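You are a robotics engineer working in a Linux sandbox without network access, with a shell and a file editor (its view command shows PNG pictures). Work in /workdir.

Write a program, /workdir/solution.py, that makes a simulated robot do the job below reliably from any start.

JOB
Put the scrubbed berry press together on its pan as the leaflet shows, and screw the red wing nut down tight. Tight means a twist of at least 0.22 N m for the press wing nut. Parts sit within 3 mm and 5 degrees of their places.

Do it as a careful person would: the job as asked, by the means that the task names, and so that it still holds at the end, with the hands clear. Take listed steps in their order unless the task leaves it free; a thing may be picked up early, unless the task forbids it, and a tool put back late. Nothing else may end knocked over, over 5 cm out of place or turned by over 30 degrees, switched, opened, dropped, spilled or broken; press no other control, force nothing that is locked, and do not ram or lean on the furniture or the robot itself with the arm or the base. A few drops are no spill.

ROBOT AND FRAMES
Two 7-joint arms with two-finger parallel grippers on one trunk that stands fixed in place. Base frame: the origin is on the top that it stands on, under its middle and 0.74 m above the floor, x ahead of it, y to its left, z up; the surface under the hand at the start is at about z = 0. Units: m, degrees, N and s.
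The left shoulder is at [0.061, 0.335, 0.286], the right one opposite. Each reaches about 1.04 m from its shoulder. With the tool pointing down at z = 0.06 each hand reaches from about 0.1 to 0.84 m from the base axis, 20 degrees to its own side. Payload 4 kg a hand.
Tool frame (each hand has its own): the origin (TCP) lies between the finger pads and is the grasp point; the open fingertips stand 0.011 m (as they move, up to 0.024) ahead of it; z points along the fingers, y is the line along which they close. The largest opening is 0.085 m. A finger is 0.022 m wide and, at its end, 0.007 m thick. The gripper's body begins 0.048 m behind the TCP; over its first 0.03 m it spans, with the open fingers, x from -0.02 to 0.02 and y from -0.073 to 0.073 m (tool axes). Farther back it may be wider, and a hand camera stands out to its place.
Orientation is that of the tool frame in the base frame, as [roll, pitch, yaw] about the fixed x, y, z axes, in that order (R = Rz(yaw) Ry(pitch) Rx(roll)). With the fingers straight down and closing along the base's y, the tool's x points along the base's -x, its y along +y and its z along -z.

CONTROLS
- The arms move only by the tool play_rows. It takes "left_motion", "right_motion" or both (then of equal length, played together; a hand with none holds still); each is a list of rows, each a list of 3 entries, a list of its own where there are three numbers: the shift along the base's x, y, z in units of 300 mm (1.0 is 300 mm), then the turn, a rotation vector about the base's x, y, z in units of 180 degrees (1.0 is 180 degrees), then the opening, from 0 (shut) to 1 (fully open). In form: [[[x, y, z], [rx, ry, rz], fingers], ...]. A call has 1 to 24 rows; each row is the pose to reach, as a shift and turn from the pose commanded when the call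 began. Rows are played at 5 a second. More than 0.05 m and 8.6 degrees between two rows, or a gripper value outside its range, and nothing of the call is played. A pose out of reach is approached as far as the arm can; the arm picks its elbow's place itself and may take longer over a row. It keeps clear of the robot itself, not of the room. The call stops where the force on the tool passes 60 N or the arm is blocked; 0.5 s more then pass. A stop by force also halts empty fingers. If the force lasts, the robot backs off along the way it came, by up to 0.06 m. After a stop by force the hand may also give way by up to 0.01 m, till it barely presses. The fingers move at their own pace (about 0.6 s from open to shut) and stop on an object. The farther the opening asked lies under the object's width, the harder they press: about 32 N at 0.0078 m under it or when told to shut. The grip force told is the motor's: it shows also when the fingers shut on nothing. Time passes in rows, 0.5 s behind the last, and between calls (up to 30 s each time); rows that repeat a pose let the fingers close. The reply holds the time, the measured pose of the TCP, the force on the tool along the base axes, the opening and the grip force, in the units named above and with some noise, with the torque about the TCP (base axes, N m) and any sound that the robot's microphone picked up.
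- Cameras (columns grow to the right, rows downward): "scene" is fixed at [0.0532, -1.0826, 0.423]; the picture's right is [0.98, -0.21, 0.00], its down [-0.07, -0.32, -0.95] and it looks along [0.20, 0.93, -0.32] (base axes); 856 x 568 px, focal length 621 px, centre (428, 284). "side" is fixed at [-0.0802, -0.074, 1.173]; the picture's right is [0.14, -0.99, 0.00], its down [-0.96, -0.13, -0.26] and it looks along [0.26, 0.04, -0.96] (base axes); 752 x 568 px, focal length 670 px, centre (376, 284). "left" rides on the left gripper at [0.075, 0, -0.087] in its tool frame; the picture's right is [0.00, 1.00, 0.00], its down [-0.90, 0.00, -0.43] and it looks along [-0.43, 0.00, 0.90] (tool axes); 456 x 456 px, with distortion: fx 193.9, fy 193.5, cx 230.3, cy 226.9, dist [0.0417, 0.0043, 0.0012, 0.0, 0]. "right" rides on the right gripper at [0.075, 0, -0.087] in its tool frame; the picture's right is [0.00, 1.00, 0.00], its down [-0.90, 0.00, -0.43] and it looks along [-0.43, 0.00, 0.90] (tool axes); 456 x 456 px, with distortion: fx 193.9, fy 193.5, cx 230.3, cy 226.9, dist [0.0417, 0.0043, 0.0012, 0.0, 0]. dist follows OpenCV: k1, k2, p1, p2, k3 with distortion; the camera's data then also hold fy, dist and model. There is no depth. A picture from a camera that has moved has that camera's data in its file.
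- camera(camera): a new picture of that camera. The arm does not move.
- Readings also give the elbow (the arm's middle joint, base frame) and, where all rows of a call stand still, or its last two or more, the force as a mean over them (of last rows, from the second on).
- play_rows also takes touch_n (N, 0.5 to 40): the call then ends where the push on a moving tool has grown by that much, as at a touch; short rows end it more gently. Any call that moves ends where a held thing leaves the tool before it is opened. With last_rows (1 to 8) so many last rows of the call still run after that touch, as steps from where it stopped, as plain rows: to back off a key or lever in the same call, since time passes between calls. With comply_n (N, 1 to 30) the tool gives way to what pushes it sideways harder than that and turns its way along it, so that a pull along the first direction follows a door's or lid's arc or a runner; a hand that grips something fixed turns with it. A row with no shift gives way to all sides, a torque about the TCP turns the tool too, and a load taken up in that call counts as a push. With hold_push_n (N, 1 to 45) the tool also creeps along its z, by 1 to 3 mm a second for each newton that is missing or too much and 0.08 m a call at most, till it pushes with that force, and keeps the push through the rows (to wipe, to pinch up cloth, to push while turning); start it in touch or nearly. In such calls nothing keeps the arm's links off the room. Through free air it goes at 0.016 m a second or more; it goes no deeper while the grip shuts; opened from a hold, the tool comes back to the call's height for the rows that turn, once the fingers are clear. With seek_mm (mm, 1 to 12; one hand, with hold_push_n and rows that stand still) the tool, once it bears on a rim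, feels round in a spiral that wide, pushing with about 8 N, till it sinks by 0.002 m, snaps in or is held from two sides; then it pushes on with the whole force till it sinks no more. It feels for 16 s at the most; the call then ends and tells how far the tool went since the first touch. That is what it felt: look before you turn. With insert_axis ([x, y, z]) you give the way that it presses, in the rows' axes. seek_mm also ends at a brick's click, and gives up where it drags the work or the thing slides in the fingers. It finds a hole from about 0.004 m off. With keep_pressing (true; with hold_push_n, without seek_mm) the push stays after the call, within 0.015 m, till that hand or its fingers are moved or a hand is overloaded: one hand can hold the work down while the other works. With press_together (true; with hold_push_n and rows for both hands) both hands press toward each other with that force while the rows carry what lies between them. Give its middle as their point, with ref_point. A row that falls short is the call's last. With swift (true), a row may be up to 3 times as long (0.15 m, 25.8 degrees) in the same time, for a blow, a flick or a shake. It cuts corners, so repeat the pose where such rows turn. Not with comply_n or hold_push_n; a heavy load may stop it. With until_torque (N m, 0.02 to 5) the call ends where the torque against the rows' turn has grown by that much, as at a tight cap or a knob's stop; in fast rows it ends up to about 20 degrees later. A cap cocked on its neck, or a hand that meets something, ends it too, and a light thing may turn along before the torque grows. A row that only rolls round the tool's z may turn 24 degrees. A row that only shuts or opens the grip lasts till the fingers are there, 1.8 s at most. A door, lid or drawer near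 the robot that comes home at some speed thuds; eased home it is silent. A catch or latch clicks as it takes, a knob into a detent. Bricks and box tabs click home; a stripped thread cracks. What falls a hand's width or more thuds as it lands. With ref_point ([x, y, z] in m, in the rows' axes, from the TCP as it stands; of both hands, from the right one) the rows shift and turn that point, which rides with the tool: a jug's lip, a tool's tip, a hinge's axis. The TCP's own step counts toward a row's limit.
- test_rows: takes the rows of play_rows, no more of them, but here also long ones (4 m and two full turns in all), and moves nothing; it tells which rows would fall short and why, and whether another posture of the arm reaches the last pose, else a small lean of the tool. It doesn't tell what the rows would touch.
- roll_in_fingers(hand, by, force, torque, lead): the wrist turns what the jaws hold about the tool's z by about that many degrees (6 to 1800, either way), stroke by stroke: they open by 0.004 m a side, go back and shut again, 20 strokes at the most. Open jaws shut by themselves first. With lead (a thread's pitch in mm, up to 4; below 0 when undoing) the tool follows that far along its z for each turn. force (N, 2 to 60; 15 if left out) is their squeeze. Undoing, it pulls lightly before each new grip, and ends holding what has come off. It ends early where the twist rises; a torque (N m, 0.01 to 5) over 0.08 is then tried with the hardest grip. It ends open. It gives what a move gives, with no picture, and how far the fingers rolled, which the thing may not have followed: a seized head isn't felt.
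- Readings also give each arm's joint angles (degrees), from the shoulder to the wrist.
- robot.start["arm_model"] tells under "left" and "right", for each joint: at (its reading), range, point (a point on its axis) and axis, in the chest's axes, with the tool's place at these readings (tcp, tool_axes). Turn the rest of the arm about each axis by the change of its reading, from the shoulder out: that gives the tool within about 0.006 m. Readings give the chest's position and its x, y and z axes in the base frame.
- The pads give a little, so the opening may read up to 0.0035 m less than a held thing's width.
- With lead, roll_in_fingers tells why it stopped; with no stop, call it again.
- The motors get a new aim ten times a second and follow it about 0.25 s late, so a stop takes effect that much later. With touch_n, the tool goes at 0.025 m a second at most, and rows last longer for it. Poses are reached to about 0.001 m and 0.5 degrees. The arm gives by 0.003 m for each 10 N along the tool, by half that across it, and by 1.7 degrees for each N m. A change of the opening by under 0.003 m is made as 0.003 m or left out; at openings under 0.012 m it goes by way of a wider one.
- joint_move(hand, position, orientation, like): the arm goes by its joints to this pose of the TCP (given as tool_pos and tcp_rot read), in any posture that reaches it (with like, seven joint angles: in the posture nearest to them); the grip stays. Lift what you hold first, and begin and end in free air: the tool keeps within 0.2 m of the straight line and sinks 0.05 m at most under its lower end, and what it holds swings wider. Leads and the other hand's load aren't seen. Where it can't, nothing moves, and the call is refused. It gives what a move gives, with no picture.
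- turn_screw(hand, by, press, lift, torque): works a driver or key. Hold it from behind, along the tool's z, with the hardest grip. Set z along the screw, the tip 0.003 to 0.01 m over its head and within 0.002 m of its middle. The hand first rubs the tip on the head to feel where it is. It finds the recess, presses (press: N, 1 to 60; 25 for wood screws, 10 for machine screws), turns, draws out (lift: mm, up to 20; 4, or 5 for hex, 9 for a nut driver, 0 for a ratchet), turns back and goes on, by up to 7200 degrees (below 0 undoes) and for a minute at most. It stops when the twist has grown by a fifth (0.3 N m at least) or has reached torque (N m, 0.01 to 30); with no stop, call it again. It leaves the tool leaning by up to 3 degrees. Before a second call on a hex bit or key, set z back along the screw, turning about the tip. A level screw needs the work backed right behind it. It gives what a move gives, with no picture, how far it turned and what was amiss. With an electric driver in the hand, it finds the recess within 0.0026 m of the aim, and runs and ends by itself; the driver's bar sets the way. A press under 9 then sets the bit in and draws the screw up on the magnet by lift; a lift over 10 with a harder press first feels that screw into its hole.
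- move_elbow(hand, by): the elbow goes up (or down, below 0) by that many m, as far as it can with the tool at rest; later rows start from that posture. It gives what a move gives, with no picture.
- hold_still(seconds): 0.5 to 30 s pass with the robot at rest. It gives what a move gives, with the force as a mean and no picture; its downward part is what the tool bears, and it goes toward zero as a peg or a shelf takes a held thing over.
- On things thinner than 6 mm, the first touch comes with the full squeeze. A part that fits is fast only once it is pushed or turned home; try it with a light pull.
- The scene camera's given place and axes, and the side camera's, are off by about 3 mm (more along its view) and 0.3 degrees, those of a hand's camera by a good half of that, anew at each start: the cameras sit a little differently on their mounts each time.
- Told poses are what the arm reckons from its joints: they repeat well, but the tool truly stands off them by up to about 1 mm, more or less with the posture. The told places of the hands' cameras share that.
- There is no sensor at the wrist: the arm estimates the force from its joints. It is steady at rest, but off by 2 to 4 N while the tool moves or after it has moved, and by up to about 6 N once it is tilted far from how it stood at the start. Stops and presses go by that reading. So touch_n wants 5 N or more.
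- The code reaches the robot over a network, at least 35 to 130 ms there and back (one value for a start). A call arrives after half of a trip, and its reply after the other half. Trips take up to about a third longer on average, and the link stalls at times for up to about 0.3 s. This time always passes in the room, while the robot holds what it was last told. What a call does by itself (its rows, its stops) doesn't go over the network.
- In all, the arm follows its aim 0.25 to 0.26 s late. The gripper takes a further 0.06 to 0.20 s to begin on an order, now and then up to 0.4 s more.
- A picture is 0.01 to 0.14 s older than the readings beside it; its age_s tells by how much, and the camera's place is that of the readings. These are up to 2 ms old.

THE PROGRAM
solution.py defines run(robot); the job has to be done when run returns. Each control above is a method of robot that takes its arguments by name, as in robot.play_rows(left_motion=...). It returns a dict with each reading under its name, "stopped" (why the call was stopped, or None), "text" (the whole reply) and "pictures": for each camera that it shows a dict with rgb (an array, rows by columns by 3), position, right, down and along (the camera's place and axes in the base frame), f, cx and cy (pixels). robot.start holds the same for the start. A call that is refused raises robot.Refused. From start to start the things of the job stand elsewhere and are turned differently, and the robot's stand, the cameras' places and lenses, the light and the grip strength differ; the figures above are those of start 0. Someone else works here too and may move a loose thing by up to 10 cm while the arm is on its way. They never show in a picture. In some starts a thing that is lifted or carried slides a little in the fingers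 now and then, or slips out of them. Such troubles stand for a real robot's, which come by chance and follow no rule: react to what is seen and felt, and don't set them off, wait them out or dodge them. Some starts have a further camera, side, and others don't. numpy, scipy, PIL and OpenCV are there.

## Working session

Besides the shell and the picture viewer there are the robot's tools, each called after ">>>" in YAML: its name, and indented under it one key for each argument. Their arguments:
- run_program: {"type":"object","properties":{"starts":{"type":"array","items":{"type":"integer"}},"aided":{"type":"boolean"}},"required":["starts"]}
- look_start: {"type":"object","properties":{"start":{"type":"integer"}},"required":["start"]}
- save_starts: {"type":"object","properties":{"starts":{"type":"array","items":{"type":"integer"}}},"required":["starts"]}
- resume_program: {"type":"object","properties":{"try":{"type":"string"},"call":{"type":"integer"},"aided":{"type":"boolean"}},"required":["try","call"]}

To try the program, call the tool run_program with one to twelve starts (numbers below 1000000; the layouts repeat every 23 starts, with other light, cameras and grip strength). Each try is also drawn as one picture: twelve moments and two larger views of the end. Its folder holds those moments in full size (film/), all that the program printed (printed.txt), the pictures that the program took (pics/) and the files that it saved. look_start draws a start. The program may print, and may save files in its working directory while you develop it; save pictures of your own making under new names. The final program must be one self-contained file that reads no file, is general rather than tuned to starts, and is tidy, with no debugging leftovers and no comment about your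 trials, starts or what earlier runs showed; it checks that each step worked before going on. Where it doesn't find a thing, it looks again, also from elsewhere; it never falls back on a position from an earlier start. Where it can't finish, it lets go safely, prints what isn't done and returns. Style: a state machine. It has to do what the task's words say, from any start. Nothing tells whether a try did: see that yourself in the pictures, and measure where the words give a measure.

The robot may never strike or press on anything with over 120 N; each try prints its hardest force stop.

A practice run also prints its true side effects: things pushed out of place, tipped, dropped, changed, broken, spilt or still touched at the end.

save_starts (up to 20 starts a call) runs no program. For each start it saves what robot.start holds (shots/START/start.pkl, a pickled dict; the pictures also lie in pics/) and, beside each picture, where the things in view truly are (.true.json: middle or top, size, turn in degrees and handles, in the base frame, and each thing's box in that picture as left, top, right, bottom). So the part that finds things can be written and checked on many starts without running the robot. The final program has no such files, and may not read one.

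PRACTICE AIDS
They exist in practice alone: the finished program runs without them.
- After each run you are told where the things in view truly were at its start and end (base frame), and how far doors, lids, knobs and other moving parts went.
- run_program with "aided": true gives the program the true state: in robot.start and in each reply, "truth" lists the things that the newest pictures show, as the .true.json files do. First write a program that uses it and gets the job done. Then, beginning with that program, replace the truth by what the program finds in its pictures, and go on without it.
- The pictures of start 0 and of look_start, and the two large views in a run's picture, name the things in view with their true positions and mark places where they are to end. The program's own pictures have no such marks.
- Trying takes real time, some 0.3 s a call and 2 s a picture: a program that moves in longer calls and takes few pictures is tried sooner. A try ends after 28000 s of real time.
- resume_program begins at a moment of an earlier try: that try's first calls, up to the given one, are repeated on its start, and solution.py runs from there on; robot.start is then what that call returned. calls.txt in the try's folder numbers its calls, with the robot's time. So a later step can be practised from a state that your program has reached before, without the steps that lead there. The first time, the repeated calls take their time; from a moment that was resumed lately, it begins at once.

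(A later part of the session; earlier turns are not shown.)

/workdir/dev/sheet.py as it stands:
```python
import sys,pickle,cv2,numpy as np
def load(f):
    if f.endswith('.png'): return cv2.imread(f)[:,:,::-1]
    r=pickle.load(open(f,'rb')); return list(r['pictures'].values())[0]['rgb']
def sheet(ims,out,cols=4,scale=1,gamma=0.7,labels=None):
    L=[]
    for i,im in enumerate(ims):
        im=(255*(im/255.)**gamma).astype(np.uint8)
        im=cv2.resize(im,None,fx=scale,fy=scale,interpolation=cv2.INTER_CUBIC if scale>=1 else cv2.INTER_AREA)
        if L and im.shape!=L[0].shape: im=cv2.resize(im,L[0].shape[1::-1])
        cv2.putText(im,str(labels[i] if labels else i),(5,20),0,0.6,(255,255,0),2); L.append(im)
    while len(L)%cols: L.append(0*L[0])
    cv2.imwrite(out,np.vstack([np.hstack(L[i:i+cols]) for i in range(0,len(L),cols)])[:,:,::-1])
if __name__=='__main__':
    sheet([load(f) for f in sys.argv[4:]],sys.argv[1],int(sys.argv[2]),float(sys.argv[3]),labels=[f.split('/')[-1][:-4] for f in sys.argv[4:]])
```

```bash
cd /workdir; cat dev/hook.py dev/ed.py dev/common.py dev/replay.py; ls dev; ls
```

```text
# ---- dev hook
import pickle as _pickle, time as _time, traceback as _tb
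np.set_printoptions(precision=4, suppress=True, linewidth=220)
_L = {'r': {}, 'n': 0, 'sup': None}
def _wrap(owner, name, after=None, before=None):
    f = owner[name] if isinstance(owner, dict) else getattr(owner, name, None)
    if f is None: return
    def g(*a, **k):
        b = before(*a, **k) if before else None
        out = f(*a, **k)
        if after: after(b, out, *a, **k)
        return out
    g.__name__ = name
    if isinstance(owner, dict): owner[name] = g
    else: setattr(owner, name, g)
def _mm(v): return np.round(np.array(v) * 1e3, 1).tolist()
def _truth(body):
    T = _L['r'].get('truth')
    if not T: return None
    t = min(T, key=lambda t: length(np.array(t['centre']) - body.middle))
    return t if length(np.array(t['centre']) - body.middle) < 0.03 else None
def _err(body, R=np.eye(3)):
    t = _truth(body)
    return ('err', _mm((body.middle - t['centre']) @ R), 'tilt', t['tilt']) if t else ()
def _sight(b, out, job, part, *a, **k):
    print('@%d sight' % _L['n'], part.kind.name, out, np.round(_L['sup'], 2).tolist(), _mm((part.pose - b)[:2, 3]), *_err(part, part.pose[:3, :3] if part.kind is STAVE else np.eye(3)))
def _inhand(b, out, body, view, *a, **k):
    print('@%d inhand' % _L['n'], _mm((body.pose - out.pose)[2, 3]), *_err(out, np.column_stack([unit(view.tool[:3, 0] * [1, 1, 0]), view.tool[:3, 1], UP])))
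def _measure(b, out, job):
    print('      pan', _mm((out.pose - job.pans[job.task.arm].pose)[:3, 3]))
def _choose(b, out, job):
    t = job.task
    if t and out and out.__name__ == 'approach':
        print('@%d CHOOSE' % _L['n'], t.part.kind.name, SEATS.index(t.seat) if t.seat in SEATS else 'ASIDE', t.arm.hand, 'grip', t.part.kind.grips.index(t.grip), 'slant', int(t.way.bend < 1), 'cost', round(t.way.cost, 1), _mm(t.part.pose[:2, 3]), 'cpu', round(_time.process_time()))
def _nut(b, out, job):
    t = job.task
    print('@%d nut' % _L['n'], t.strokes, 'torque', t.torque, 'z', _mm(t.part.pose[2, 3] - t.seat.pose[2, 3]), 'lag', round(wrapped(heading(t.part.pose[:2, 0]) - heading(t.arm.pose[:2, 0]), 180)), np.round(_L['sup'], 2).tolist(), 'q7', round(np.degrees(t.arm.posture[6])))
def _release(job):
    print('@%d release' % _L['n'], job.task.part.kind.name, 'off', _mm(job.task.arm.pose[:3, 3] - job.task.way.end[:3, 3]))
def _cands(b, out, kind, *a, **k):
    print('@%d found' % _L['n'], kind.name, [np.round(c.pose[:2, 3], 3).tolist() for c in out])
def _rise(arm, h, *a, **k):
    if h < 0.3 and _tb.extract_stack()[-3].name == 'insert': print('@%d PROBE' % _L['n'], round(arm.height, 4))
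if 'Job' in globals():
    _wrap(globals(), 'support', lambda b, out, *a, **k: _L.update(sup=out))
    _wrap(globals(), 'slid', _inhand); _wrap(globals(), 'candidates', _cands)
    _wrap(Job, 'sight', _sight, lambda job, part, *a, **k: part.pose.copy()); _wrap(Job, 'measure', _measure); _wrap(Job, 'choose', _choose)
    _wrap(Job, 'inspect_nut', _nut); _wrap(Job, 'release', None, _release); _wrap(Arm, 'rise_to', None, _rise)
class _Logged:
    def __init__(s, robot):
        s.robot, s.start, s.Refused, s.n = robot, robot.start, robot.Refused, 0
        s.f = open('log.pkl', 'wb'); _pickle.dump(('start', {}, robot.start), s.f); s.t0 = _time.time()
    def __getattr__(s, name):
        def call(**kw):
            s.n += 1; t = _time.time()
            try:
                r = getattr(s.robot, name)(**kw)
            except s.robot.Refused as e:
                _pickle.dump((name, kw, str(e)), s.f); print('   #%d' % s.n, name, 'REFUSED', e); raise
            _pickle.dump((name, kw, r), s.f); s.f.flush(); _L['r'] = r; _L['n'] = s.n
            h = kw.get('hand') or kw.get('camera') or ('left' if 'left_motion' in kw else 'right')
            o = {k: v for k, v in kw.items() if not k.endswith('motion') and k not in ('hand', 'position', 'orientation')}
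            if 'like' in o: o['like'] = np.round(o['like']).astype(int).tolist()
            if h + '_tool_pos' in r:
                known = set(s.start) | {'truth'}
                extra = {k: v for k, v in r.items() if k not in known and 'mean' not in k and 'joints allow' not in k}
                print('   #%d %.1fs(%d)' % (s.n, r['time_s'], _time.time() - s.t0), name[:5], h[0], len(kw.get(h + '_motion', '')), o or '', r[h + '_tool_pos'], r[h + '_tcp_rot'], 'F', r[h + '_wrist_force'], 'T', r[h + '_ft_torque'],
                      'w', r[h + '_gripper_width'], r[h + '_grip_force'], 'q', np.round(r[h + '_joint angles']).astype(int).tolist(), r['stopped'] or '', extra or '', list(r['pictures']) or '')
            else:
                print('   #%d' % s.n, name, o, '' if name == 'camera' else r['text'][:300])
            return r
        return call
_run = run
def run(robot):
    try:
        _run(_Logged(robot))
    except Exception:
        print(_tb.format_exc())
    print('cpu', _time.process_time())
    print('\n' * 3000)
def sub(f,a,b):
    f='/workdir/src/'+f; s=open(f).read(); assert s.count(a)==1,(f,a,s.count(a)); open(f,'w').write(s.replace(a,b))
def between(f,a,b,new):
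    f='/workdir/src/'+f; s=open(f).read(); i=s.index(a); j=s.index(b,i) if b else len(s); open(f,'w').write(s[:i]+new+s[j:])
import sys,pickle,glob,json,time,os
sys.path.insert(0,'/workdir/dev')
exec(''.join(open(f).read() for f in sorted(glob.glob('/workdir/src/*.py'))),globals())
from sheet import sheet
from geo import ld,plane,ortho,onz
np.set_printoptions(precision=4,suppress=True,linewidth=200)
def overlay(view,bodies,scale=3,crop=None,others=(),col=(0,255,255)):
    im=cv2.resize(np.clip(view.image,0,255).astype(np.uint8),None,fx=scale,fy=scale,interpolation=cv2.INTER_CUBIC)
    m=cv2.resize(view.clear,None,fx=scale,fy=scale)<0.5; im[m,2]=np.minimum(255,im[m,2].astype(int)+40)
    for b in bodies:
        e=b.visible_edges(view,[o for o in others if o is not b])
        for u in view.project(apply(b.pose,e[:,:3])): cv2.circle(im,tuple(((u+.5)*scale-.5).round().astype(int).tolist()),1 if scale>2 else 0,col,-1)
    if crop:
        c=(view.project(bodies[0].middle)*scale).astype(int); h=crop*scale//2
        im=np.pad(im,((2*h,2*h),(2*h,2*h),(0,0))); c=np.clip(c,-h,456*scale+h)+2*h; im=im[c[1]-h:c[1]+h,c[0]-h:c[0]+h]
    return im
def records(run):
    out=[]
    with open(f'{run}/log.pkl','rb') as f:
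        while True:
            try: out.append(pickle.load(f))
            except (EOFError,pickle.UnpicklingError): return out
def survey_data(run):
    """calibrated views of a survey run (x2)"""
    R=records(run); st=R[0][2]
    class Rb: start=st
    rd=Readings(Rb); arms={h:Arm(rd,h) for h in('left','right')}
    fv=[a.first_view for a in arms.values()]
    for v in fv: learn_cast(v)
    pan=find_pan(fv); V={h:[] for h in arms}
    last=st
    for n,kw,r in R[1:]:
        if 'left_tool_pos' in r: last=r
        if n=='camera': V[kw['camera']].append(View(r['pictures'][kw['camera']],arms[kw['camera']].lens,toolpose(last,kw['camera']),0.085))
    P=[calibrate(arms[h].lens,pan,V[h][:4]) for h in arms]
    s=int(run.split('start')[-1])
    tr=json.load(open(f'/workdir/shots/{s%23}/pics/000_left.true.json'))['things']
    return arms,P,V,tr
SURVEYS=sorted(glob.glob('/workdir/runs/009_*')+glob.glob('/workdir/runs/010_*'),key=lambda r:int(r.split('start')[-1]))
KIND={'outlet strainer':STRAINER,'drain plate':DRAIN_PLATE,'wooden press plate':PRESS_PLATE,'spacer block':SPACER,'thrust collar':COLLAR,'oak stave':STAVE,'basket hoop':HOOP} if 'STRAINER' in globals() else {}
def true_body(t):
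    return Body(KIND[t['name']].shape,shift(t['centre'][0],t['centre'][1],t['foot_top_z'][0])@turn('z',t['yaw']))
def toolpose(r,h):
    T=shift(*r[h+'_tool_pos']); T[:3,:3]=Rotation.from_euler('xyz',r[h+'_tcp_rot'],degrees=True).as_matrix(); return T
def job_views(run,cal={'left':None,'right':None}):
    """all views of a job run, with calibrated lenses: arms, pans, [(call index, hand, view, last readings)]"""
    R=[r for r in records(run) if r[0]!='note']; st=R[0][2]
    class Rb: start=st
    rd=Readings(Rb); arms={h:Arm(rd,h) for h in('left','right')}
    fv=[a.first_view for a in arms.values()]
    for v in fv: learn_cast(v)
    pan=find_pan(fv); V=[]; last=st
    for i,(n,kw,r) in enumerate(R):
        if isinstance(r,dict) and 'left_tool_pos' in r: last=r
        if n=='camera':
            h=kw['camera']; V.append((i,h,View(r['pictures'][h],arms[h].lens,toolpose(last,h),min(.085,last[h+'_gripper_width'])),{**last,'truth':r.get('truth')}))
    P={h:calibrate(arms[h].lens,pan,[v for _,g,v,_ in V if g==h][:4]) for h in arms}
    return arms,P,V
KINDS={s.kind.name:s.kind for s in SEATS}
def cases(what,kind=None,runs='*'):
    for f in sorted(glob.glob(f'/workdir/v/cases_{runs}.pkl')):
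        for c in pickle.load(open(f,'rb')):
            if c['what']==what and kind in(None,c['kind']):
                p,m,cast,tool,op=c['raw']; c['view']=View(p,Lens(m,cast),tool,op); c['id']=f"{f.split('cases_')[1][:-4].replace('_start','/')}@{c['i']}"
                c['others']=[Body(PAN,c['pan']),Body(RACK,c['rack'])]+[Body(KINDS[k].shape,p) for k,p,_ in c['things']]
                yield c
def err(c,body,within=0.03):
    T=[t for t in c['truth'] or () if KIND[t['name']].name==c['kind']]
    if not T: return None
    t=min(T,key=lambda t:length(np.array(t['centre'])-body.middle)); e=body.middle-t['centre']
    return (e,t['tilt']) if length(e)<within else None
def survey(run):
    D=pickle.load(open(f'/workdir/v/survey_{run}.pkl','rb'))
    return [View(p,Lens(m,c),t,o) for p,m,c,t,o in D['views']],Body(PAN,D['pan']),D['truth']
"""Replays a run's log through that run's own program; patch(ns) may wrap its functions."""
import sys,pickle,io,contextlib,types
sys.path.insert(0,'/workdir/dev')
import common
class End(BaseException): pass
class Replay:
    class Refused(Exception): pass
    def __init__(s,run,until=10**9):
        s.R=[r for r in common.records(run) if r[0]!='note']; s.start=s.R[0][2]; s.i=0; s.until=until; s.last=s.start
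    def __getattr__(s,name):
        def call(**kw):
            s.i+=1
            if s.i>=len(s.R) or s.i>s.until: raise End
            n,k,r=s.R[s.i]
            if n!=name: print('DIVERGED',s.i,n,name,file=sys.stderr); raise End
            if isinstance(r,str): raise s.Refused(r)
            s.last=r
            return r
        return call
def replay(run,patch,until=10**9,quiet=True):
    src=open(run+'/solution.py').read().split('# ---- dev hook')[0]
    m=types.ModuleType('sol'); sys.modules['sol']=m; ns=m.__dict__; exec(compile(src,run+'/solution.py','exec'),ns)
    rb=Replay(run,until); patch(ns,rb)
    with contextlib.redirect_stdout(io.StringIO() if quiet else sys.stdout):
        try: ns['run'](rb)
        except (End,ns['Setback']): pass
    return ns,rb
collect.py
collect2.py
common.py
ed.py
fake.py
geo.py
held.py
hook.py
mkstate.py
pic.py
plan_all.py
replay.py
sheet.py
state.py
t1.py
t10.py
t11.py
t12.py
t2.py
t3.py
t4.py
t5.py
t6.py
t7.py
t8.py
t9.py
x1.py
x2.py
x3.py
x3_body.py
x4.py
xlib.py
__pycache__
build.sh
dev
pics
runs
shots
solution.py
src
start0
v
```

```bash
cd /workdir; ls runs | tail -30; du -sh runs v; df -h . | tail -1; cat dev/fake.py dev/plan_all.py dev/pic.py dev/t12.py dev/t11.py
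```

```text
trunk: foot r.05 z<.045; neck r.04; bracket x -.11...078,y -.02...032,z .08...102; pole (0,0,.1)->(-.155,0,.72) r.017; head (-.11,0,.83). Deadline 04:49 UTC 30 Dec
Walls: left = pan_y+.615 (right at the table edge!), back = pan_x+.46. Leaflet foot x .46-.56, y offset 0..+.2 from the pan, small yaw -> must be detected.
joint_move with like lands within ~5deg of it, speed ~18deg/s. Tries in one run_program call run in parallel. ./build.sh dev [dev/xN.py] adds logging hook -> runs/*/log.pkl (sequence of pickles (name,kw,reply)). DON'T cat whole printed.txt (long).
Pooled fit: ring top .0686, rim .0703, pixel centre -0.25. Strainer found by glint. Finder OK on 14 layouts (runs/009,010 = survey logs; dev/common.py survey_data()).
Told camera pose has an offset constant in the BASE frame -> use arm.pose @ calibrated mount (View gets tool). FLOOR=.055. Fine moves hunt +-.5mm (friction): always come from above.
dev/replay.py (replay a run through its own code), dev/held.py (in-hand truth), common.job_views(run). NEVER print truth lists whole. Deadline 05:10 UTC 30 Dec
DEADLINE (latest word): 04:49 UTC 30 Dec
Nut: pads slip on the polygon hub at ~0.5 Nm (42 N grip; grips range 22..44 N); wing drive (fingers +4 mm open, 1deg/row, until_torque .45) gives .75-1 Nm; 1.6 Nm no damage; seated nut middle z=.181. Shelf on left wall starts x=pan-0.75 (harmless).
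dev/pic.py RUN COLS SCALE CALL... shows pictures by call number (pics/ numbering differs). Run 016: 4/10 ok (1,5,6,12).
010_start6
010_start8
011_start0
011_start10
011_start20
011_start4
012_start0
012_start10
012_start20
012_start4
013_start0
013_start1
013_start10
013_start13
013_start20
013_start3
013_start4
013_start5
014_start5
015_start5
016_start0
016_start1
016_start12
016_start13
016_start14
016_start2
016_start5
016_start6
016_start7
016_start8
2.9G	runs
499M	v
/dev/vda        252G  4.9G   77G   6% /
"""A kinematic stand-in for dry runs of the planning code."""
from common import *
class Fake:
    class Refused(Exception): pass
    def __init__(s,start):
        s.start=start; s.v=dict(start); s.k={h:Kinematics(start,h) for h in('left','right')}; s.n=0
    def setq(s,h,q):
        T=s.k[h].pose(q); s.v[h+'_joint angles']=np.degrees(q).tolist(); s.v[h+'_tool_pos']=T[:3,3].tolist(); s.v[h+'_tcp_rot']=Rotation.from_matrix(T[:3,:3]).as_euler('xyz',degrees=True).tolist()
    def joint_move(s,hand,position,orientation,like):
        s.n+=1; s.setq(hand,np.radians(like)); print('  jm',hand,np.round(like),np.round(position,3)); return dict(s.v)
    def camera(s,camera): return {'pictures':{camera:s.start['pictures'][camera]}}
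"""dry planning over the layouts"""
from fake import *
import io,contextlib
for s in map(int,sys.argv[1:]):
    st=pickle.load(open(f'/workdir/shots/{s}/start.pkl','rb')); f=Fake(st)
    j=Job(f); views=[a.first_view for a in j.arms]
    for v in views: learn_cast(v)
    j.world=w=World(j.arms,find_pan(views)); lf=find_leaflet(views,w.pan)
    w.furniture[-1:]=[lf] if lf else []
    tr=json.load(open(f'/workdir/shots/{s}/pics/000_left.true.json'))['things']
    j.parts=[Part(KIND[t['name']].shape,true_body(t).pose,KIND[t['name']]) for t in tr]
    S=[p for p in j.parts if p.kind is STAVE]; p=S[0].pose.copy(); p[:3,3]=np.mean([b.pose[:3,3] for b in S],0)*[1,1,0]; j.rack=Body(RACK,p)
    w.things+=j.parts+[j.rack]; line=f'{s} lf={lf is not None} '; t0=time.time()
    with contextlib.redirect_stdout(io.StringIO()):
        j.park(j.arms[1]); j.park(j.arms[0])
        for n in range(24):
            seat=j.open_seats[0]
            if seat.kind is NUT: break
            try:
                j.choose(); t=j.task; part,arm=t.part,t.arm; j.travel(arm,t.way.top); hold=inverse(part.pose)@t.way.end
                w.things.remove(part); back=j.way_to_seat(arm,t.seat,t.grip,hold,arm.posture); j.travel(arm,back.top,np.vstack([hand_spheres(t.grip.width),part.spheres(hold)])); w.things.append(part)
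                line+=f'{seat.kind.name[:3]}:{t.way.cost:.1f}{arm.hand[0]}{part.kind.grips.index(t.grip)}{"s"*(t.way.bend<1)}{"" if t.seat is seat else "[ASIDE]"} '
                part.pose=back.end@inverse(hold)
                if t.seat is seat: part.seat=seat
            except Setback as e:
                line+=f'[{e}] '; part=next(p for p in j.parts if p.kind is seat.kind and not p.seat); part.seat=seat; part.pose=w.pan.pose@seat.pose
    print(line,f.n,round(time.time()-t0),flush=True)
"""pic.py RUN COLS SCALE CALL... -> v/o.png: the pictures of those calls"""
import sys,pickle
sys.path.insert(0,'/workdir/dev')
from sheet import sheet
run=sys.argv[1]; want=list(map(int,sys.argv[4:])); ims={}
with open(f'/workdir/runs/{run}/log.pkl','rb') as f:
    for i in range(max(want)+1):
        n,k,r=pickle.load(f)
        if i in want: ims[i]=r['pictures'][k['camera']]['rgb']
sheet([ims[i] for i in want],'/workdir/v/o.png',int(sys.argv[2]),float(sys.argv[3]),labels=want)
from common import *
for f in sorted(glob.glob('/workdir/v/survey_*.pkl')):
    run=f.split('survey_')[1][:-4]; V,pan,tr=survey(run)
    s=int(run.split('start')[1]); tr=json.load(open(f'/workdir/shots/{s%23}/pics/000_left.true.json'))['things']
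    t=next((t for t in tr if t['name']=='basket hoop'),None)
    if not t: print(run,'no truth'); continue
    b=true_body(t); near=nearest_views(b.middle,V); out=[]
    for a in (0,45,90,135):
        c=refined(Body(b.shape,b.pose@turn('z',a)),near,(0.004,0.004,0,0,0,5),[pan]); out.append(round(support(c,near,[pan])[0],3))
    print(run,out,[round(length(v.eye-b.middle),2) for v in near])
"""why no grip, at the end of a run"""
from replay import *
import numpy as np
run=sys.argv[1]; J=[]
def patch(ns,rb):
    f=ns['Job'].__init__
    def g(s,r): J.append(s); f(s,r)
    ns['Job'].__init__=g
    def gu(s): raise End
    ns['Job'].give_up=gu
ns,rb=replay(run,patch); j=J[0]; globals().update({k:v for k,v in ns.items() if not k.startswith('__')}); w=j.world
pickle.dump(dict(pan=w.pan.pose,leaf=w.furniture[-1].pose,parts=[(p.kind.name,p.pose) for p in j.parts],rack=j.rack.pose),open('/workdir/v/end_%s.pkl'%sys.argv[1].split('/')[-1],'wb'))
part=next(p for p in j.parts if p.kind is j.open_seats[0].kind and not p.seat)
print(part.kind.name,part.pose[:3,3],heading(part.pose[:2,0]),'pan',w.pan.pose[:2,3],'leaf',w.furniture[-1].pose[:2,3],heading(w.furniture[-1].pose[:2,0]))
names=dict(zip(map(id,w.furniture+[w.pan]),['trunk','lbase','rbase','leaf','pan']))
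for a in j.arms:
  for g,grip in enumerate(part.kind.grips):
    way=j.way_to_part(a,part,grip); print(a.hand,g,'way',way and round(way.cost,2),'onward',way and bool(j.way_to_seat(a,j.open_seats[0],grip,grip.pose,way.top)))
    for end in (part.pose@part.kind.turns@grip.pose)[:2]:
        sp=hand_spheres(grip.width+APPROACH_PLAY); way=Way(end); C=np.array([apply(way.at(r),sp[:,:3]) for r in RISES])
        hg=min((round((b.distance(C)-sp[:,3]).min()*1e3),names.get(id(b),'thing')) for b in w.furniture+[w.pan]+w.things)
        q,_=a.kinematics.solutions(end[None]); lg=None
        if len(q):
            L=a.kinematics.spheres(q,sp)[1]; lg=max(min((round((b.distance(l[:,:3])-l[:,3]).min()*1e3),names.get(id(b),'thing')) for b in w.furniture+[w.pan] if b is not a.base) for l in L)
        ps=part.spheres(grip.pose); C=np.array([apply(way.at(r),ps[:,:3]) for r in RISES])
        pg=min((round((b.distance(C)-ps[:,3]).min()*1e3),names.get(id(b),'thing')) for b in w.furniture+[w.pan]+w.things if b is not part)
        print('    ',hg,lg,pg,round(heading(end[:2,0])))
```

View /workdir/start0/pics/000_side.png

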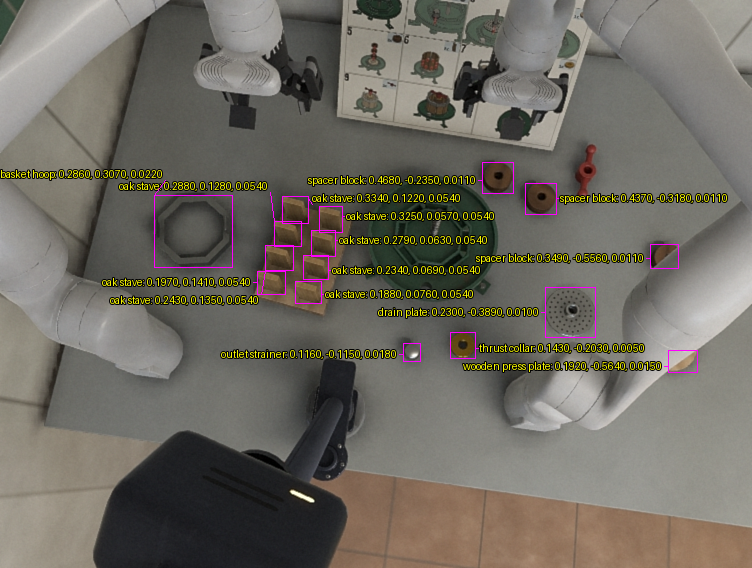

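```bash
cd /workdir; for r in 013_start0 013_start1 013_start13 016_start0 016_start1 016_start13; do echo == $r; grep -n -B2 -A1 -E 'Setback in (grasp|carry)' runs/$r/printed.txt | cut -c1-260 | head -24; done
```

```text
== 013_start0
200-   #148 303.0s(378) play_ r 3  [0.4701, -0.2414, 0.0249] [-179.8, -40.0, 104.9] F [-0.5, 0.0, 3.1] T [-0.17, -0.21, 0.02] w 0.0536 31.7 q [-42, 66, -50, 100, 11, 45, 104]   
201-   #149 304.7s(379) play_ r 5  [0.4696, -0.2412, 0.0651] [-179.8, -39.9, 104.9] F [-1.0, -1.1, 2.2] T [0.05, -0.08, -0.05] w 0.0419 1.6 q [-43, 62, -52, 100, 9, 49, 102] stopped in row 5 (right hand): the held thing left the tool; the commanded pose is now
202:Setback in grasp: stopped in row 5 (right hand): the held thing left the tool; the commanded pose is now the measured one
203-   #150 306.5s(381) play_ r 3  [0.4696, -0.2412, 0.0651] [-179.8, -39.9, 104.9] F [-1.0, -1.0, 2.2] T [0.03, -0.07, -0.03] w 0.0621 0.1 q [-43, 62, -52, 100, 9, 49, 102]   
== 013_start1
63-   #51 130.7s(204) play_ l 6  [0.2007, -0.2687, 0.3101] [-179.8, 20.1, 30.2] F [0.3, -0.5, -1.0] T [0.0, 0.13, -0.13] w 0.0248 24.5 q [68, 42, 2, 48, -21, 88, -96]   
64-   #52 joint_move REFUSED it found no way there; nothing moved
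65:Setback in carry: joint_move was refused: it found no way there; nothing moved
66-   #53 joint_move REFUSED it found no way there; nothing moved
67:Setback in carry: joint_move was refused: it found no way there; nothing moved
68-   #54 joint_move REFUSED it found no way there; nothing moved
69:Setback in carry: joint_move was refused: it found no way there; nothing moved
70-   #55 joint_move REFUSED it found no way there; nothing moved
71:Setback in carry: joint_move was refused: it found no way there; nothing moved
72-   #56 joint_move REFUSED it found no way there; nothing moved
73:Setback in carry: joint_move was refused: it found no way there; nothing moved
74-   #57 joint_move REFUSED it found no way there; nothing moved
75:Setback in carry: joint_move was refused: it found no way there; nothing moved
76-   #58 joint_move REFUSED it found no way there; nothing moved
77:Setback in carry: joint_move was refused: it found no way there; nothing moved
78-   #59 joint_move REFUSED it found no way there; nothing moved
79:Setback in carry: joint_move was refused: it found no way there; nothing moved
80-   #60 joint_move REFUSED it found no way there; nothing moved
81:Setback in carry: joint_move was refused: it found no way there; nothing moved
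82-   #61 joint_move REFUSED it found no way there; nothing moved
83:Setback in carry: joint_move was refused: it found no way there; nothing moved
84-cpu 32.883114912
== 013_start13
169-   #126 279.6s(342) play_ r 3  [0.5362, -0.1884, 0.0246] [179.9, -40.2, 105.1] F [0.7, -0.5, 0.9] T [-0.07, 0.12, 0.54] w 0.0524 22.5 q [-32, 69, -49, 88, 9, 49, 101]   
170-   #127 281.2s(343) play_ r 5  [0.5367, -0.189, 0.0651] [179.8, -40.1, 105.1] F [0.6, -0.8, -0.6] T [0.14, -0.01, 0.34] w 0.0356 2.6 q [-33, 65, -51, 88, 8, 52, 99] stopped in row 5 (right hand): the held thing left the tool; the commanded pose is now the 
171:Setback in grasp: stopped in row 5 (right hand): the held thing left the tool; the commanded pose is now the measured one
172-   #128 283.2s(345) play_ r 3  [0.5367, -0.1891, 0.0651] [179.8, -40.1, 105.1] F [0.8, -0.9, -0.5] T [0.15, 0.01, 0.34] w 0.062 0.0 q [-33, 65, -51, 88, 8, 52, 99]   
--
456-   #336 635.0s(673) joint r 0 {'like': [47, 40, -38, 61, -97, -31, -46]} [0.4794, 0.3979, 0.493] [-134.5, 63.0, -79.9] F [-3.7, -2.8, 1.2] T [0.05, 0.12, 0.11] w 0.01 23.2 q [48, 39, -36, 62, -98, -30, -46]   
457-   #337 joint_move REFUSED it found no way there; nothing moved
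458:Setback in carry: joint_move was refused: it found no way there; nothing moved
459-   #338 joint_move REFUSED it found no way there; nothing moved
460:Setback in carry: joint_move was refused: it found no way there; nothing moved
461-   #339 joint_move REFUSED it found no way there; nothing moved
462:Setback in carry: joint_move was refused: it found no way there; nothing moved
463-   #340 joint_move REFUSED it found no way there; nothing moved
464:Setback in carry: joint_move was refused: it found no way there; nothing moved
465-   #341 joint_move REFUSED it found no way there; nothing moved
466:Setback in carry: joint_move was refused: it found no way there; nothing moved
467-   #342 joint_move REFUSED it found no way there; nothing moved
468:Setback in carry: joint_move was refused: it found no way there; nothing moved
469-   #343 joint_move REFUSED it found no way there; nothing moved
470:Setback in carry: joint_move was refused: it found no way there; nothing moved
471-   #344 joint_move REFUSED it found no way there; nothing moved
472:Setback in carry: joint_move was refused: it found no way there; nothing moved
473-   #345 joint_move REFUSED it found no way there; nothing moved
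474:Setback in carry: joint_move was refused: it found no way there; nothing moved
== 016_start0
209-   #157 300.7s(406) play_ l 3  [0.4668, -0.2308, 0.0249] [-179.9, -24.9, -59.9] F [-0.2, 0.3, 0.4] T [-0.14, 0.04, -0.03] w 0.0531 31.6 q [76, 61, 44, 82, -73, 40, 58]   
210-   #158 302.3s(407) play_ l 5  [0.4669, -0.2309, 0.0626] [-179.9, -25.1, -60.0] F [0.0, -0.4, 0.1] T [-0.03, -0.09, -0.08] w 0.0 19.9 q [77, 58, 46, 82, -69, 42, 54] stopped in row 5 (left hand): the held thing left the tool; the commanded pose is now the 
211:Setback in grasp: stopped in row 5 (left hand): the held thing left the tool; the commanded pose is now the measured one
212-   #159 304.1s(408) play_ l 3  [0.467, -0.2305, 0.0622] [-179.9, -25.1, -59.9] F [0.3, -0.4, -0.1] T [0.0, -0.05, -0.13] w 0.0616 0.2 q [77, 58, 46, 82, -69, 42, 54]   
--
377-   #279 495.6s(630) play_ r 3  [0.2337, 0.0688, 0.1079] [179.8, -0.1, 82.2] F [-0.2, 0.6, 1.2] T [-0.06, -0.21, 0.16] w 0.0099 31.1 q [65, 31, -2, 105, 2, 43, 14]   
378-   #280 497.2s(632) play_ r 5  [0.2337, 0.0692, 0.1478] [179.8, -0.2, 82.2] F [-1.6, 0.1, 0.3] T [0.17, -0.42, 0.2] w 0.0 24.3 q [65, 27, -2, 103, 2, 50, 14] stopped in row 5 (right hand): the held thing left the tool; the commanded pose is now the measure
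379:Setback in grasp: stopped in row 5 (right hand): the held thing left the tool; the commanded pose is now the measured one
380-   #281 498.7s(633) play_ r 3  [0.2337, 0.0692, 0.1477] [179.8, -0.2, 82.2] F [-1.8, 0.0, 0.4] T [0.14, -0.5, 0.19] w 0.0179 0.0 q [65, 27, -2, 103, 2, 50, 14]   
--
451-   #336 598.6s(727) play_ l 3  [0.4999, 0.241, 0.1018] [-179.9, 0.1, -105.1] F [-0.8, -0.1, 0.9] T [-0.01, -0.04, 0.14] w 0.0099 31.8 q [11, 33, -1, 103, 1, 44, 93]   
452-   #337 599.9s(728) play_ l 5  [0.5003, 0.241, 0.1363] [-179.8, 0.1, -105.6] F [-0.5, 0.3, 1.1] T [-0.17, 0.04, -0.07] w 0.0 25.2 q [10, 30, -2, 101, 1, 49, 93] stopped in row 5 (left hand): the held thing left the tool; the commanded pose is now the measu
453:Setback in grasp: stopped in row 5 (left hand): the held thing left the tool; the commanded pose is now the measured one
454-   #338 601.3s(729) play_ l 3  [0.5001, 0.241, 0.1367] [-179.9, 0.1, -105.6] F [-0.7, 0.0, -0.4] T [-0.15, -0.02, 0.02] w 0.0179 0.0 q [10, 30, -2, 101, 1, 49, 93]   
--
1611-   #1197 1950.2s(2016) play_ l 4  [0.4614, 0.0805, 0.1105] [180.0, -0.2, -135.1] F [0.1, 1.2, -0.4] T [-0.21, 0.23, -0.05] w 0.0099 32.1 q [30, 35, -2, 97, 1, 48, 102]   
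1612-   #1198 1951.4s(2018) play_ l 4  [0.4607, 0.0792, 0.1188] [-179.9, -0.3, -134.9] F [-0.5, 2.2, -0.8] T [-0.38, -0.09, -0.11] w 0.0 21.9 q [30, 34, -2, 97, 1, 49, 102] stopped in row 4 (left hand): the held thing left the tool; the commanded pose is now t
1613:Setback in carry: stopped in row 4 (left hand): the held thing left the tool; the commanded pose is now the measured one
1614-   #1199 1952.8s(2019) play_ l 3  [0.4607, 0.0793, 0.119] [-179.9, -0.3, -134.9] F [-0.1, 1.7, -0.7] T [-0.28, -0.04, -0.15] w 0.0179 0.0 q [30, 34, -2, 97, 1, 49, 102]   
--
2086-   #1552 2533.3s(2566) play_ r 4  [0.4599, -0.0006, 0.111] [-179.8, 0.0, 45.0] F [0.7, -1.5, 1.2] T [0.33, -0.12, 0.2] w 0.0099 32.0 q [39, 40, -1, 88, 1, 53, 5]   
2087-   #1553 2534.6s(2567) play_ r 4  [0.4619, 0.0019, 0.1189] [179.8, -0.2, 45.0] F [-1.4, -1.6, 0.4] T [0.34, -0.31, 0.28] w 0.0 25.8 q [39, 39, -1, 87, 1, 54, 5] stopped in row 3 (right hand): the held thing left the tool; the commanded pose is now the mea
2088:Setback in carry: stopped in row 3 (right hand): the held thing left the tool; the commanded pose is now the measured one
2089-   #1554 2536.0s(2569) play_ r 3  [0.4618, 0.0019, 0.1189] [179.8, -0.2, 45.0] F [-1.4, -1.4, 1.2] T [0.37, -0.31, 0.3] w 0.0179 0.1 q [39, 39, -1, 87, 1, 54, 5]   
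== 016_start1
633-   #471 785.7s(938) play_ r 5  [0.5797, -0.3571, 0.066] [-179.8, -34.9, 75.1] F [0.6, -0.6, -1.5] T [0.05, -0.07, -0.2] w 0.0436 25.4 q [-22, 49, 2, 92, -46, 55, 130]   
634-   #472 786.9s(939) play_ r 7  [0.5793, -0.3568, 0.197] [-179.9, -34.9, 74.7] F [0.8, 0.7, -0.4] T [0.0, -0.09, -0.13] w 0.0 17.8 q [-20, 36, 4, 87, -40, 68, 118] stopped in row 4 (right hand): the held thing left the tool; the commanded pose is now the me
635:Setback in grasp: stopped in row 4 (right hand): the held thing left the tool; the commanded pose is now the measured one
636-   #473 788.7s(941) play_ r 3  [0.5797, -0.3568, 0.1974] [-180.0, -35.0, 74.7] F [0.7, 0.8, -0.3] T [-0.07, -0.02, -0.19] w 0.052 0.1 q [-20, 36, 4, 87, -40, 68, 118]   
--
697-   #519 854.9s(1017) play_ r 3  [0.4196, -0.6308, 0.0316] [180.0, 0.1, 52.7] F [-1.8, 0.4, 0.9] T [0.01, -0.32, 0.07] w 0.0304 25.5 q [-40, 43, 0, 102, 1, 36, 92]   
698-   #520 856.3s(1018) play_ r 5  [0.4198, -0.6307, 0.0716] [180.0, 0.1, 52.7] F [-0.3, 0.3, -0.9] T [-0.06, -0.16, -0.13] w 0.0 20.0 q [-40, 38, -1, 100, 1, 42, 92] stopped in row 5 (right hand): the held thing left the tool; the commanded pose is now the m
699:Setback in grasp: stopped in row 5 (right hand): the held thing left the tool; the commanded pose is now the measured one
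700-   #521 857.9s(1019) play_ r 3  [0.4199, -0.6308, 0.0715] [180.0, 0.1, 52.7] F [-0.2, 0.4, -0.9] T [-0.07, -0.16, -0.12] w 0.0388 0.1 q [-40, 38, -1, 100, 1, 42, 92]   
== 016_start13
97-   #75 179.2s(261) play_ r 7  [0.1621, -0.0552, 0.0684] [179.9, -49.9, 165.1] F [2.2, 0.5, -0.7] T [0.22, -0.18, 0.4] w 0.0236 22.6 q [-2, 64, -54, 116, 8, 47, 114]   
98-   #76 180.5s(263) play_ r 7  [0.1872, -0.0621, 0.1979] [179.7, -49.6, 165.1] F [3.1, -0.8, -0.2] T [0.29, -0.2, 0.2] w 0.0 18.3 q [-10, 51, -66, 110, 0, 66, 111] stopped in row 4 (right hand): the held thing left the tool; the commanded pose is now the mea
99:Setback in grasp: stopped in row 4 (right hand): the held thing left the tool; the commanded pose is now the measured one
100-   #77 181.9s(264) play_ r 3  [0.1876, -0.0623, 0.1978] [179.8, -49.8, 165.1] F [2.9, 0.9, -1.7] T [0.16, -0.06, 0.54] w 0.0308 0.1 q [-10, 51, -66, 110, 0, 66, 111]   
--
370-   #277 500.9s(622) play_ r 3  [0.256, 0.2652, 0.108] [-179.9, -0.1, 81.0] F [-0.3, -2.1, 2.8] T [0.27, -0.06, 0.25] w 0.01 22.9 q [71, 53, -1, 60, 1, 67, 9]   
371-   #278 502.2s(624) play_ r 5  [0.2561, 0.2649, 0.1437] [-179.9, -0.2, 81.0] F [0.4, -0.7, -0.9] T [0.2, -0.19, 0.16] w 0.0 18.4 q [71, 51, -1, 57, 1, 72, 9] stopped in row 5 (right hand): the held thing left the tool; the commanded pose is now the measure
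372:Setback in grasp: stopped in row 5 (right hand): the held thing left the tool; the commanded pose is now the measured one
373-   #279 503.7s(625) play_ r 3  [0.2561, 0.2648, 0.1437] [-179.9, -0.2, 81.0] F [0.1, -0.7, -0.5] T [0.19, -0.2, 0.13] w 0.018 0.0 q [71, 51, -1, 57, 1, 72, 9]   
```

```bash
cd /workdir; python3 dev/pic.py 016_start0 3 1.4 277 279 285 287 289 2>&1 | tail -1; grep -E '^   #(27[0-9]|28[0-9]) ' runs/016_start0/printed.txt | cut -c1-200
```

```text
KeyError: 'camera'
   #270 camera {'camera': 'right'} 
   #271 480.5s(611) play_ r 2  [0.2744, -0.1656, 0.3095] [179.8, 0.2, 134.9] F [-2.1, 0.5, 0.4] T [-0.08, -0.53, 0.1] w 0.04 0.0 q [34, -4, -3, 110, 0, 74, 98]   
   #272 487.3s(619) joint r 0 {'like': [66, 18, 0, 85, 0, 78, 16]} [0.2337, 0.0693, 0.3101] [179.8, 0.3, 82.5] F [0.1, -0.7, 2.6] T [0.18, -0.11, 0.37] w 0.04 0.0 q [65, 18, -2, 84, 1, 78, 15]   
   #273 488.8s(620) play_ r 5  [0.2336, 0.0688, 0.1676] [179.8, 0.0, 82.2] F [-0.7, 0.4, -0.5] T [-0.04, -0.16, 0.23] w 0.0851 0.1 q [64, 26, -3, 101, 2, 53, 14]   
   #274 camera {'camera': 'right'} 
   #275 490.6s(625) play_ r 5 {'touch_n': 7.0} [0.2336, 0.0689, 0.1524] [179.8, -0.1, 82.2] F [-1.4, -0.5, 2.7] T [0.18, -0.35, 0.29] w 0.0304 0.1 q [64, 27, -3, 102, 2, 51, 14]   
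   #276 camera {'camera': 'right'} 
   #277 493.6s(628) play_ r 10 {'touch_n': 7.0} [0.2336, 0.0686, 0.1075] [179.8, -0.1, 82.2] F [-0.1, 0.5, 0.8] T [-0.06, -0.21, 0.17] w 0.0304 0.0 q [65, 31, -2, 105, 2, 43, 14]   
   #278 camera {'camera': 'right'} 
   #279 495.6s(630) play_ r 3  [0.2337, 0.0688, 0.1079] [179.8, -0.1, 82.2] F [-0.2, 0.6, 1.2] T [-0.06, -0.21, 0.16] w 0.0099 31.1 q [65, 31, -2, 105, 2, 43, 14]   
   #280 497.2s(632) play_ r 5  [0.2337, 0.0692, 0.1478] [179.8, -0.2, 82.2] F [-1.6, 0.1, 0.3] T [0.17, -0.42, 0.2] w 0.0 24.3 q [65, 27, -2, 103, 2, 50, 14] stopped in row 5 (right hand): the held th
   #281 498.7s(633) play_ r 3  [0.2337, 0.0692, 0.1477] [179.8, -0.2, 82.2] F [-1.8, 0.0, 0.4] T [0.14, -0.5, 0.19] w 0.0179 0.0 q [65, 27, -2, 103, 2, 50, 14]   
   #282 501.5s(636) play_ r 11  [0.2334, 0.0689, 0.3106] [179.8, -0.3, 82.2] F [-0.6, -0.6, -1.1] T [0.17, -0.01, 0.13] w 0.0179 0.1 q [64, 18, -4, 85, 1, 77, 15]   
   #283 505.2s(638) joint r 0 {'like': [52, 22, 0, 89, -10, 66, 72]} [0.3076, 0.0713, 0.2613] [179.9, -9.9, 120.1] F [-0.6, 1.1, 1.8] T [-0.16, -0.3, 0.33] w 0.0179 0.2 q [53, 22, 1, 89, -11, 66, 72] 
   #284 506.9s(639) play_ r 3  [0.3071, 0.0721, 0.261] [179.9, -9.9, 120.0] F [-0.3, 0.3, 1.6] T [-0.02, -0.39, 0.31] w 0.0848 0.0 q [53, 22, 1, 89, -10, 66, 72]   
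   #285 camera {'camera': 'right'} 
   #286 508.5s(641) joint r 0 {'like': [63, 9, 0, 106, -10, 59, 62]} [0.1925, 0.0304, 0.2616] [179.8, -9.9, 120.0] F [0.4, 1.0, 0.8] T [-0.27, -0.01, 0.24] w 0.0848 0.0 q [60, 9, -3, 106, -9, 59, 61] 
   #287 camera {'camera': 'right'} 
   #288 510.4s(643) joint r 0 {'like': [43, 9, 0, 107, -11, 63, 82]} [0.2862, -0.0479, 0.2611] [179.9, -10.0, 120.0] F [-0.5, -0.7, 0.8] T [0.27, -0.13, 0.24] w 0.0848 0.1 q [45, 8, 3, 107, -11, 63, 8
   #289 camera {'camera': 'right'} 
```

```bash
cd /workdir; python3 dev/pic.py 016_start0 3 1.3 276 278 270 285 287 289; grep -E '^   #(27[7-9]|28[0-9]|29[0-9]) ' runs/016_start13/printed.txt | cut -c1-120 | head -20; sed -n '372,400p' runs/016_start13/printed.txt | grep -v '^   #' | cut -c1-160
```

```text
   #277 500.9s(622) play_ r 3  [0.256, 0.2652, 0.108] [-179.9, -0.1, 81.0] F [-0.3, -2.1, 2.8] T [0.27, -0.06, 0.25] w 0
   #278 502.2s(624) play_ r 5  [0.2561, 0.2649, 0.1437] [-179.9, -0.2, 81.0] F [0.4, -0.7, -0.9] T [0.2, -0.19, 0.16] w 
   #279 503.7s(625) play_ r 3  [0.2561, 0.2648, 0.1437] [-179.9, -0.2, 81.0] F [0.1, -0.7, -0.5] T [0.19, -0.2, 0.13] w 
   #280 506.7s(627) play_ r 12  [0.2564, 0.2645, 0.3101] [-179.9, -0.2, 81.1] F [-0.4, 0.1, 0.5] T [0.06, -0.05, 0.25] w
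   #281 508.9s(629) joint r 0 {'like': [71, 40, 0, 57, 2, 73, -12]} [0.2719, 0.2682, 0.2635] [179.8, -10.0, 60.1] F [-1.
   #282 510.7s(630) play_ r 3  [0.2719, 0.2682, 0.2633] [179.8, -9.9, 60.1] F [-1.1, -0.9, 1.0] T [0.16, -0.2, 0.2] w 0.
   #283 camera {'camera': 'right'} 
   #284 516.4s(634) joint r 0 {'like': [68, 42, 0, 53, -10, 83, 83]} [0.238, 0.2484, 0.2633] [-179.9, -10.0, 149.8] F [-
   #285 camera {'camera': 'right'} 
   #286 518.4s(636) joint r 0 {'like': [57, 30, 0, 75, -9, 70, 66]} [0.31, 0.1488, 0.2635] [179.9, -10.2, 120.1] F [0.4,
   #287 camera {'camera': 'right'} 
   #288 526.8s(648) joint r 0 {'like': [72, 35, 29, 70, -29, 73, -34]} [0.3347, 0.1858, 0.2593] [-167.7, 2.7, 7.5] F [-1
   #289 532.6s(652) joint r 0 {'like': [88, 41, 59, 65, -49, 77, -134]} [0.3461, 0.2453, 0.3094] [180.0, 20.0, -99.0] F 
   #290 534.3s(654) play_ r 5  [0.3463, 0.2457, 0.1648] [180.0, 20.0, -99.0] F [-1.4, -1.6, 0.4] T [0.26, -0.29, 0.22] w
   #291 camera {'camera': 'right'} 
   #292 536.3s(656) play_ r 5 {'touch_n': 7.0} [0.3466, 0.2447, 0.1501] [180.0, 20.0, -99.0] F [0.1, -0.7, 0.2] T [-0.06
   #293 camera {'camera': 'right'} 
   #294 539.3s(659) play_ r 10 {'touch_n': 7.0} [0.3467, 0.2448, 0.1045] [180.0, 20.0, -99.0] F [0.9, -1.5, 2.2] T [0.11
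   #295 camera {'camera': 'right'} 
   #296 541.5s(662) play_ r 3  [0.3465, 0.2449, 0.105] [180.0, 20.0, -99.0] F [0.9, -1.4, 2.3] T [0.11, 0.1, 0.35] w 0.0
Setback in grasp: stopped in row 5 (right hand): the held thing left the tool; the commanded pose is now the measured one
@287 found stave []
@287 CHOOSE stave 7 right grip 1 slant 0 cost 0.7 [347.0, 250.7] cpu 54
@291 sight stave True [0.83, 96.0] [0.4, -1.1] err [-0.3, -0.5, -0.5] tilt 0
@293 sight stave True [0.8, 96.0] [-0.1, 0.1] err [-0.3, -0.4, -0.5] tilt 0
@295 sight stave True [0.81, 96.0] [-0.0, -0.0] err [-0.3, -0.4, -0.5] tilt 0
```

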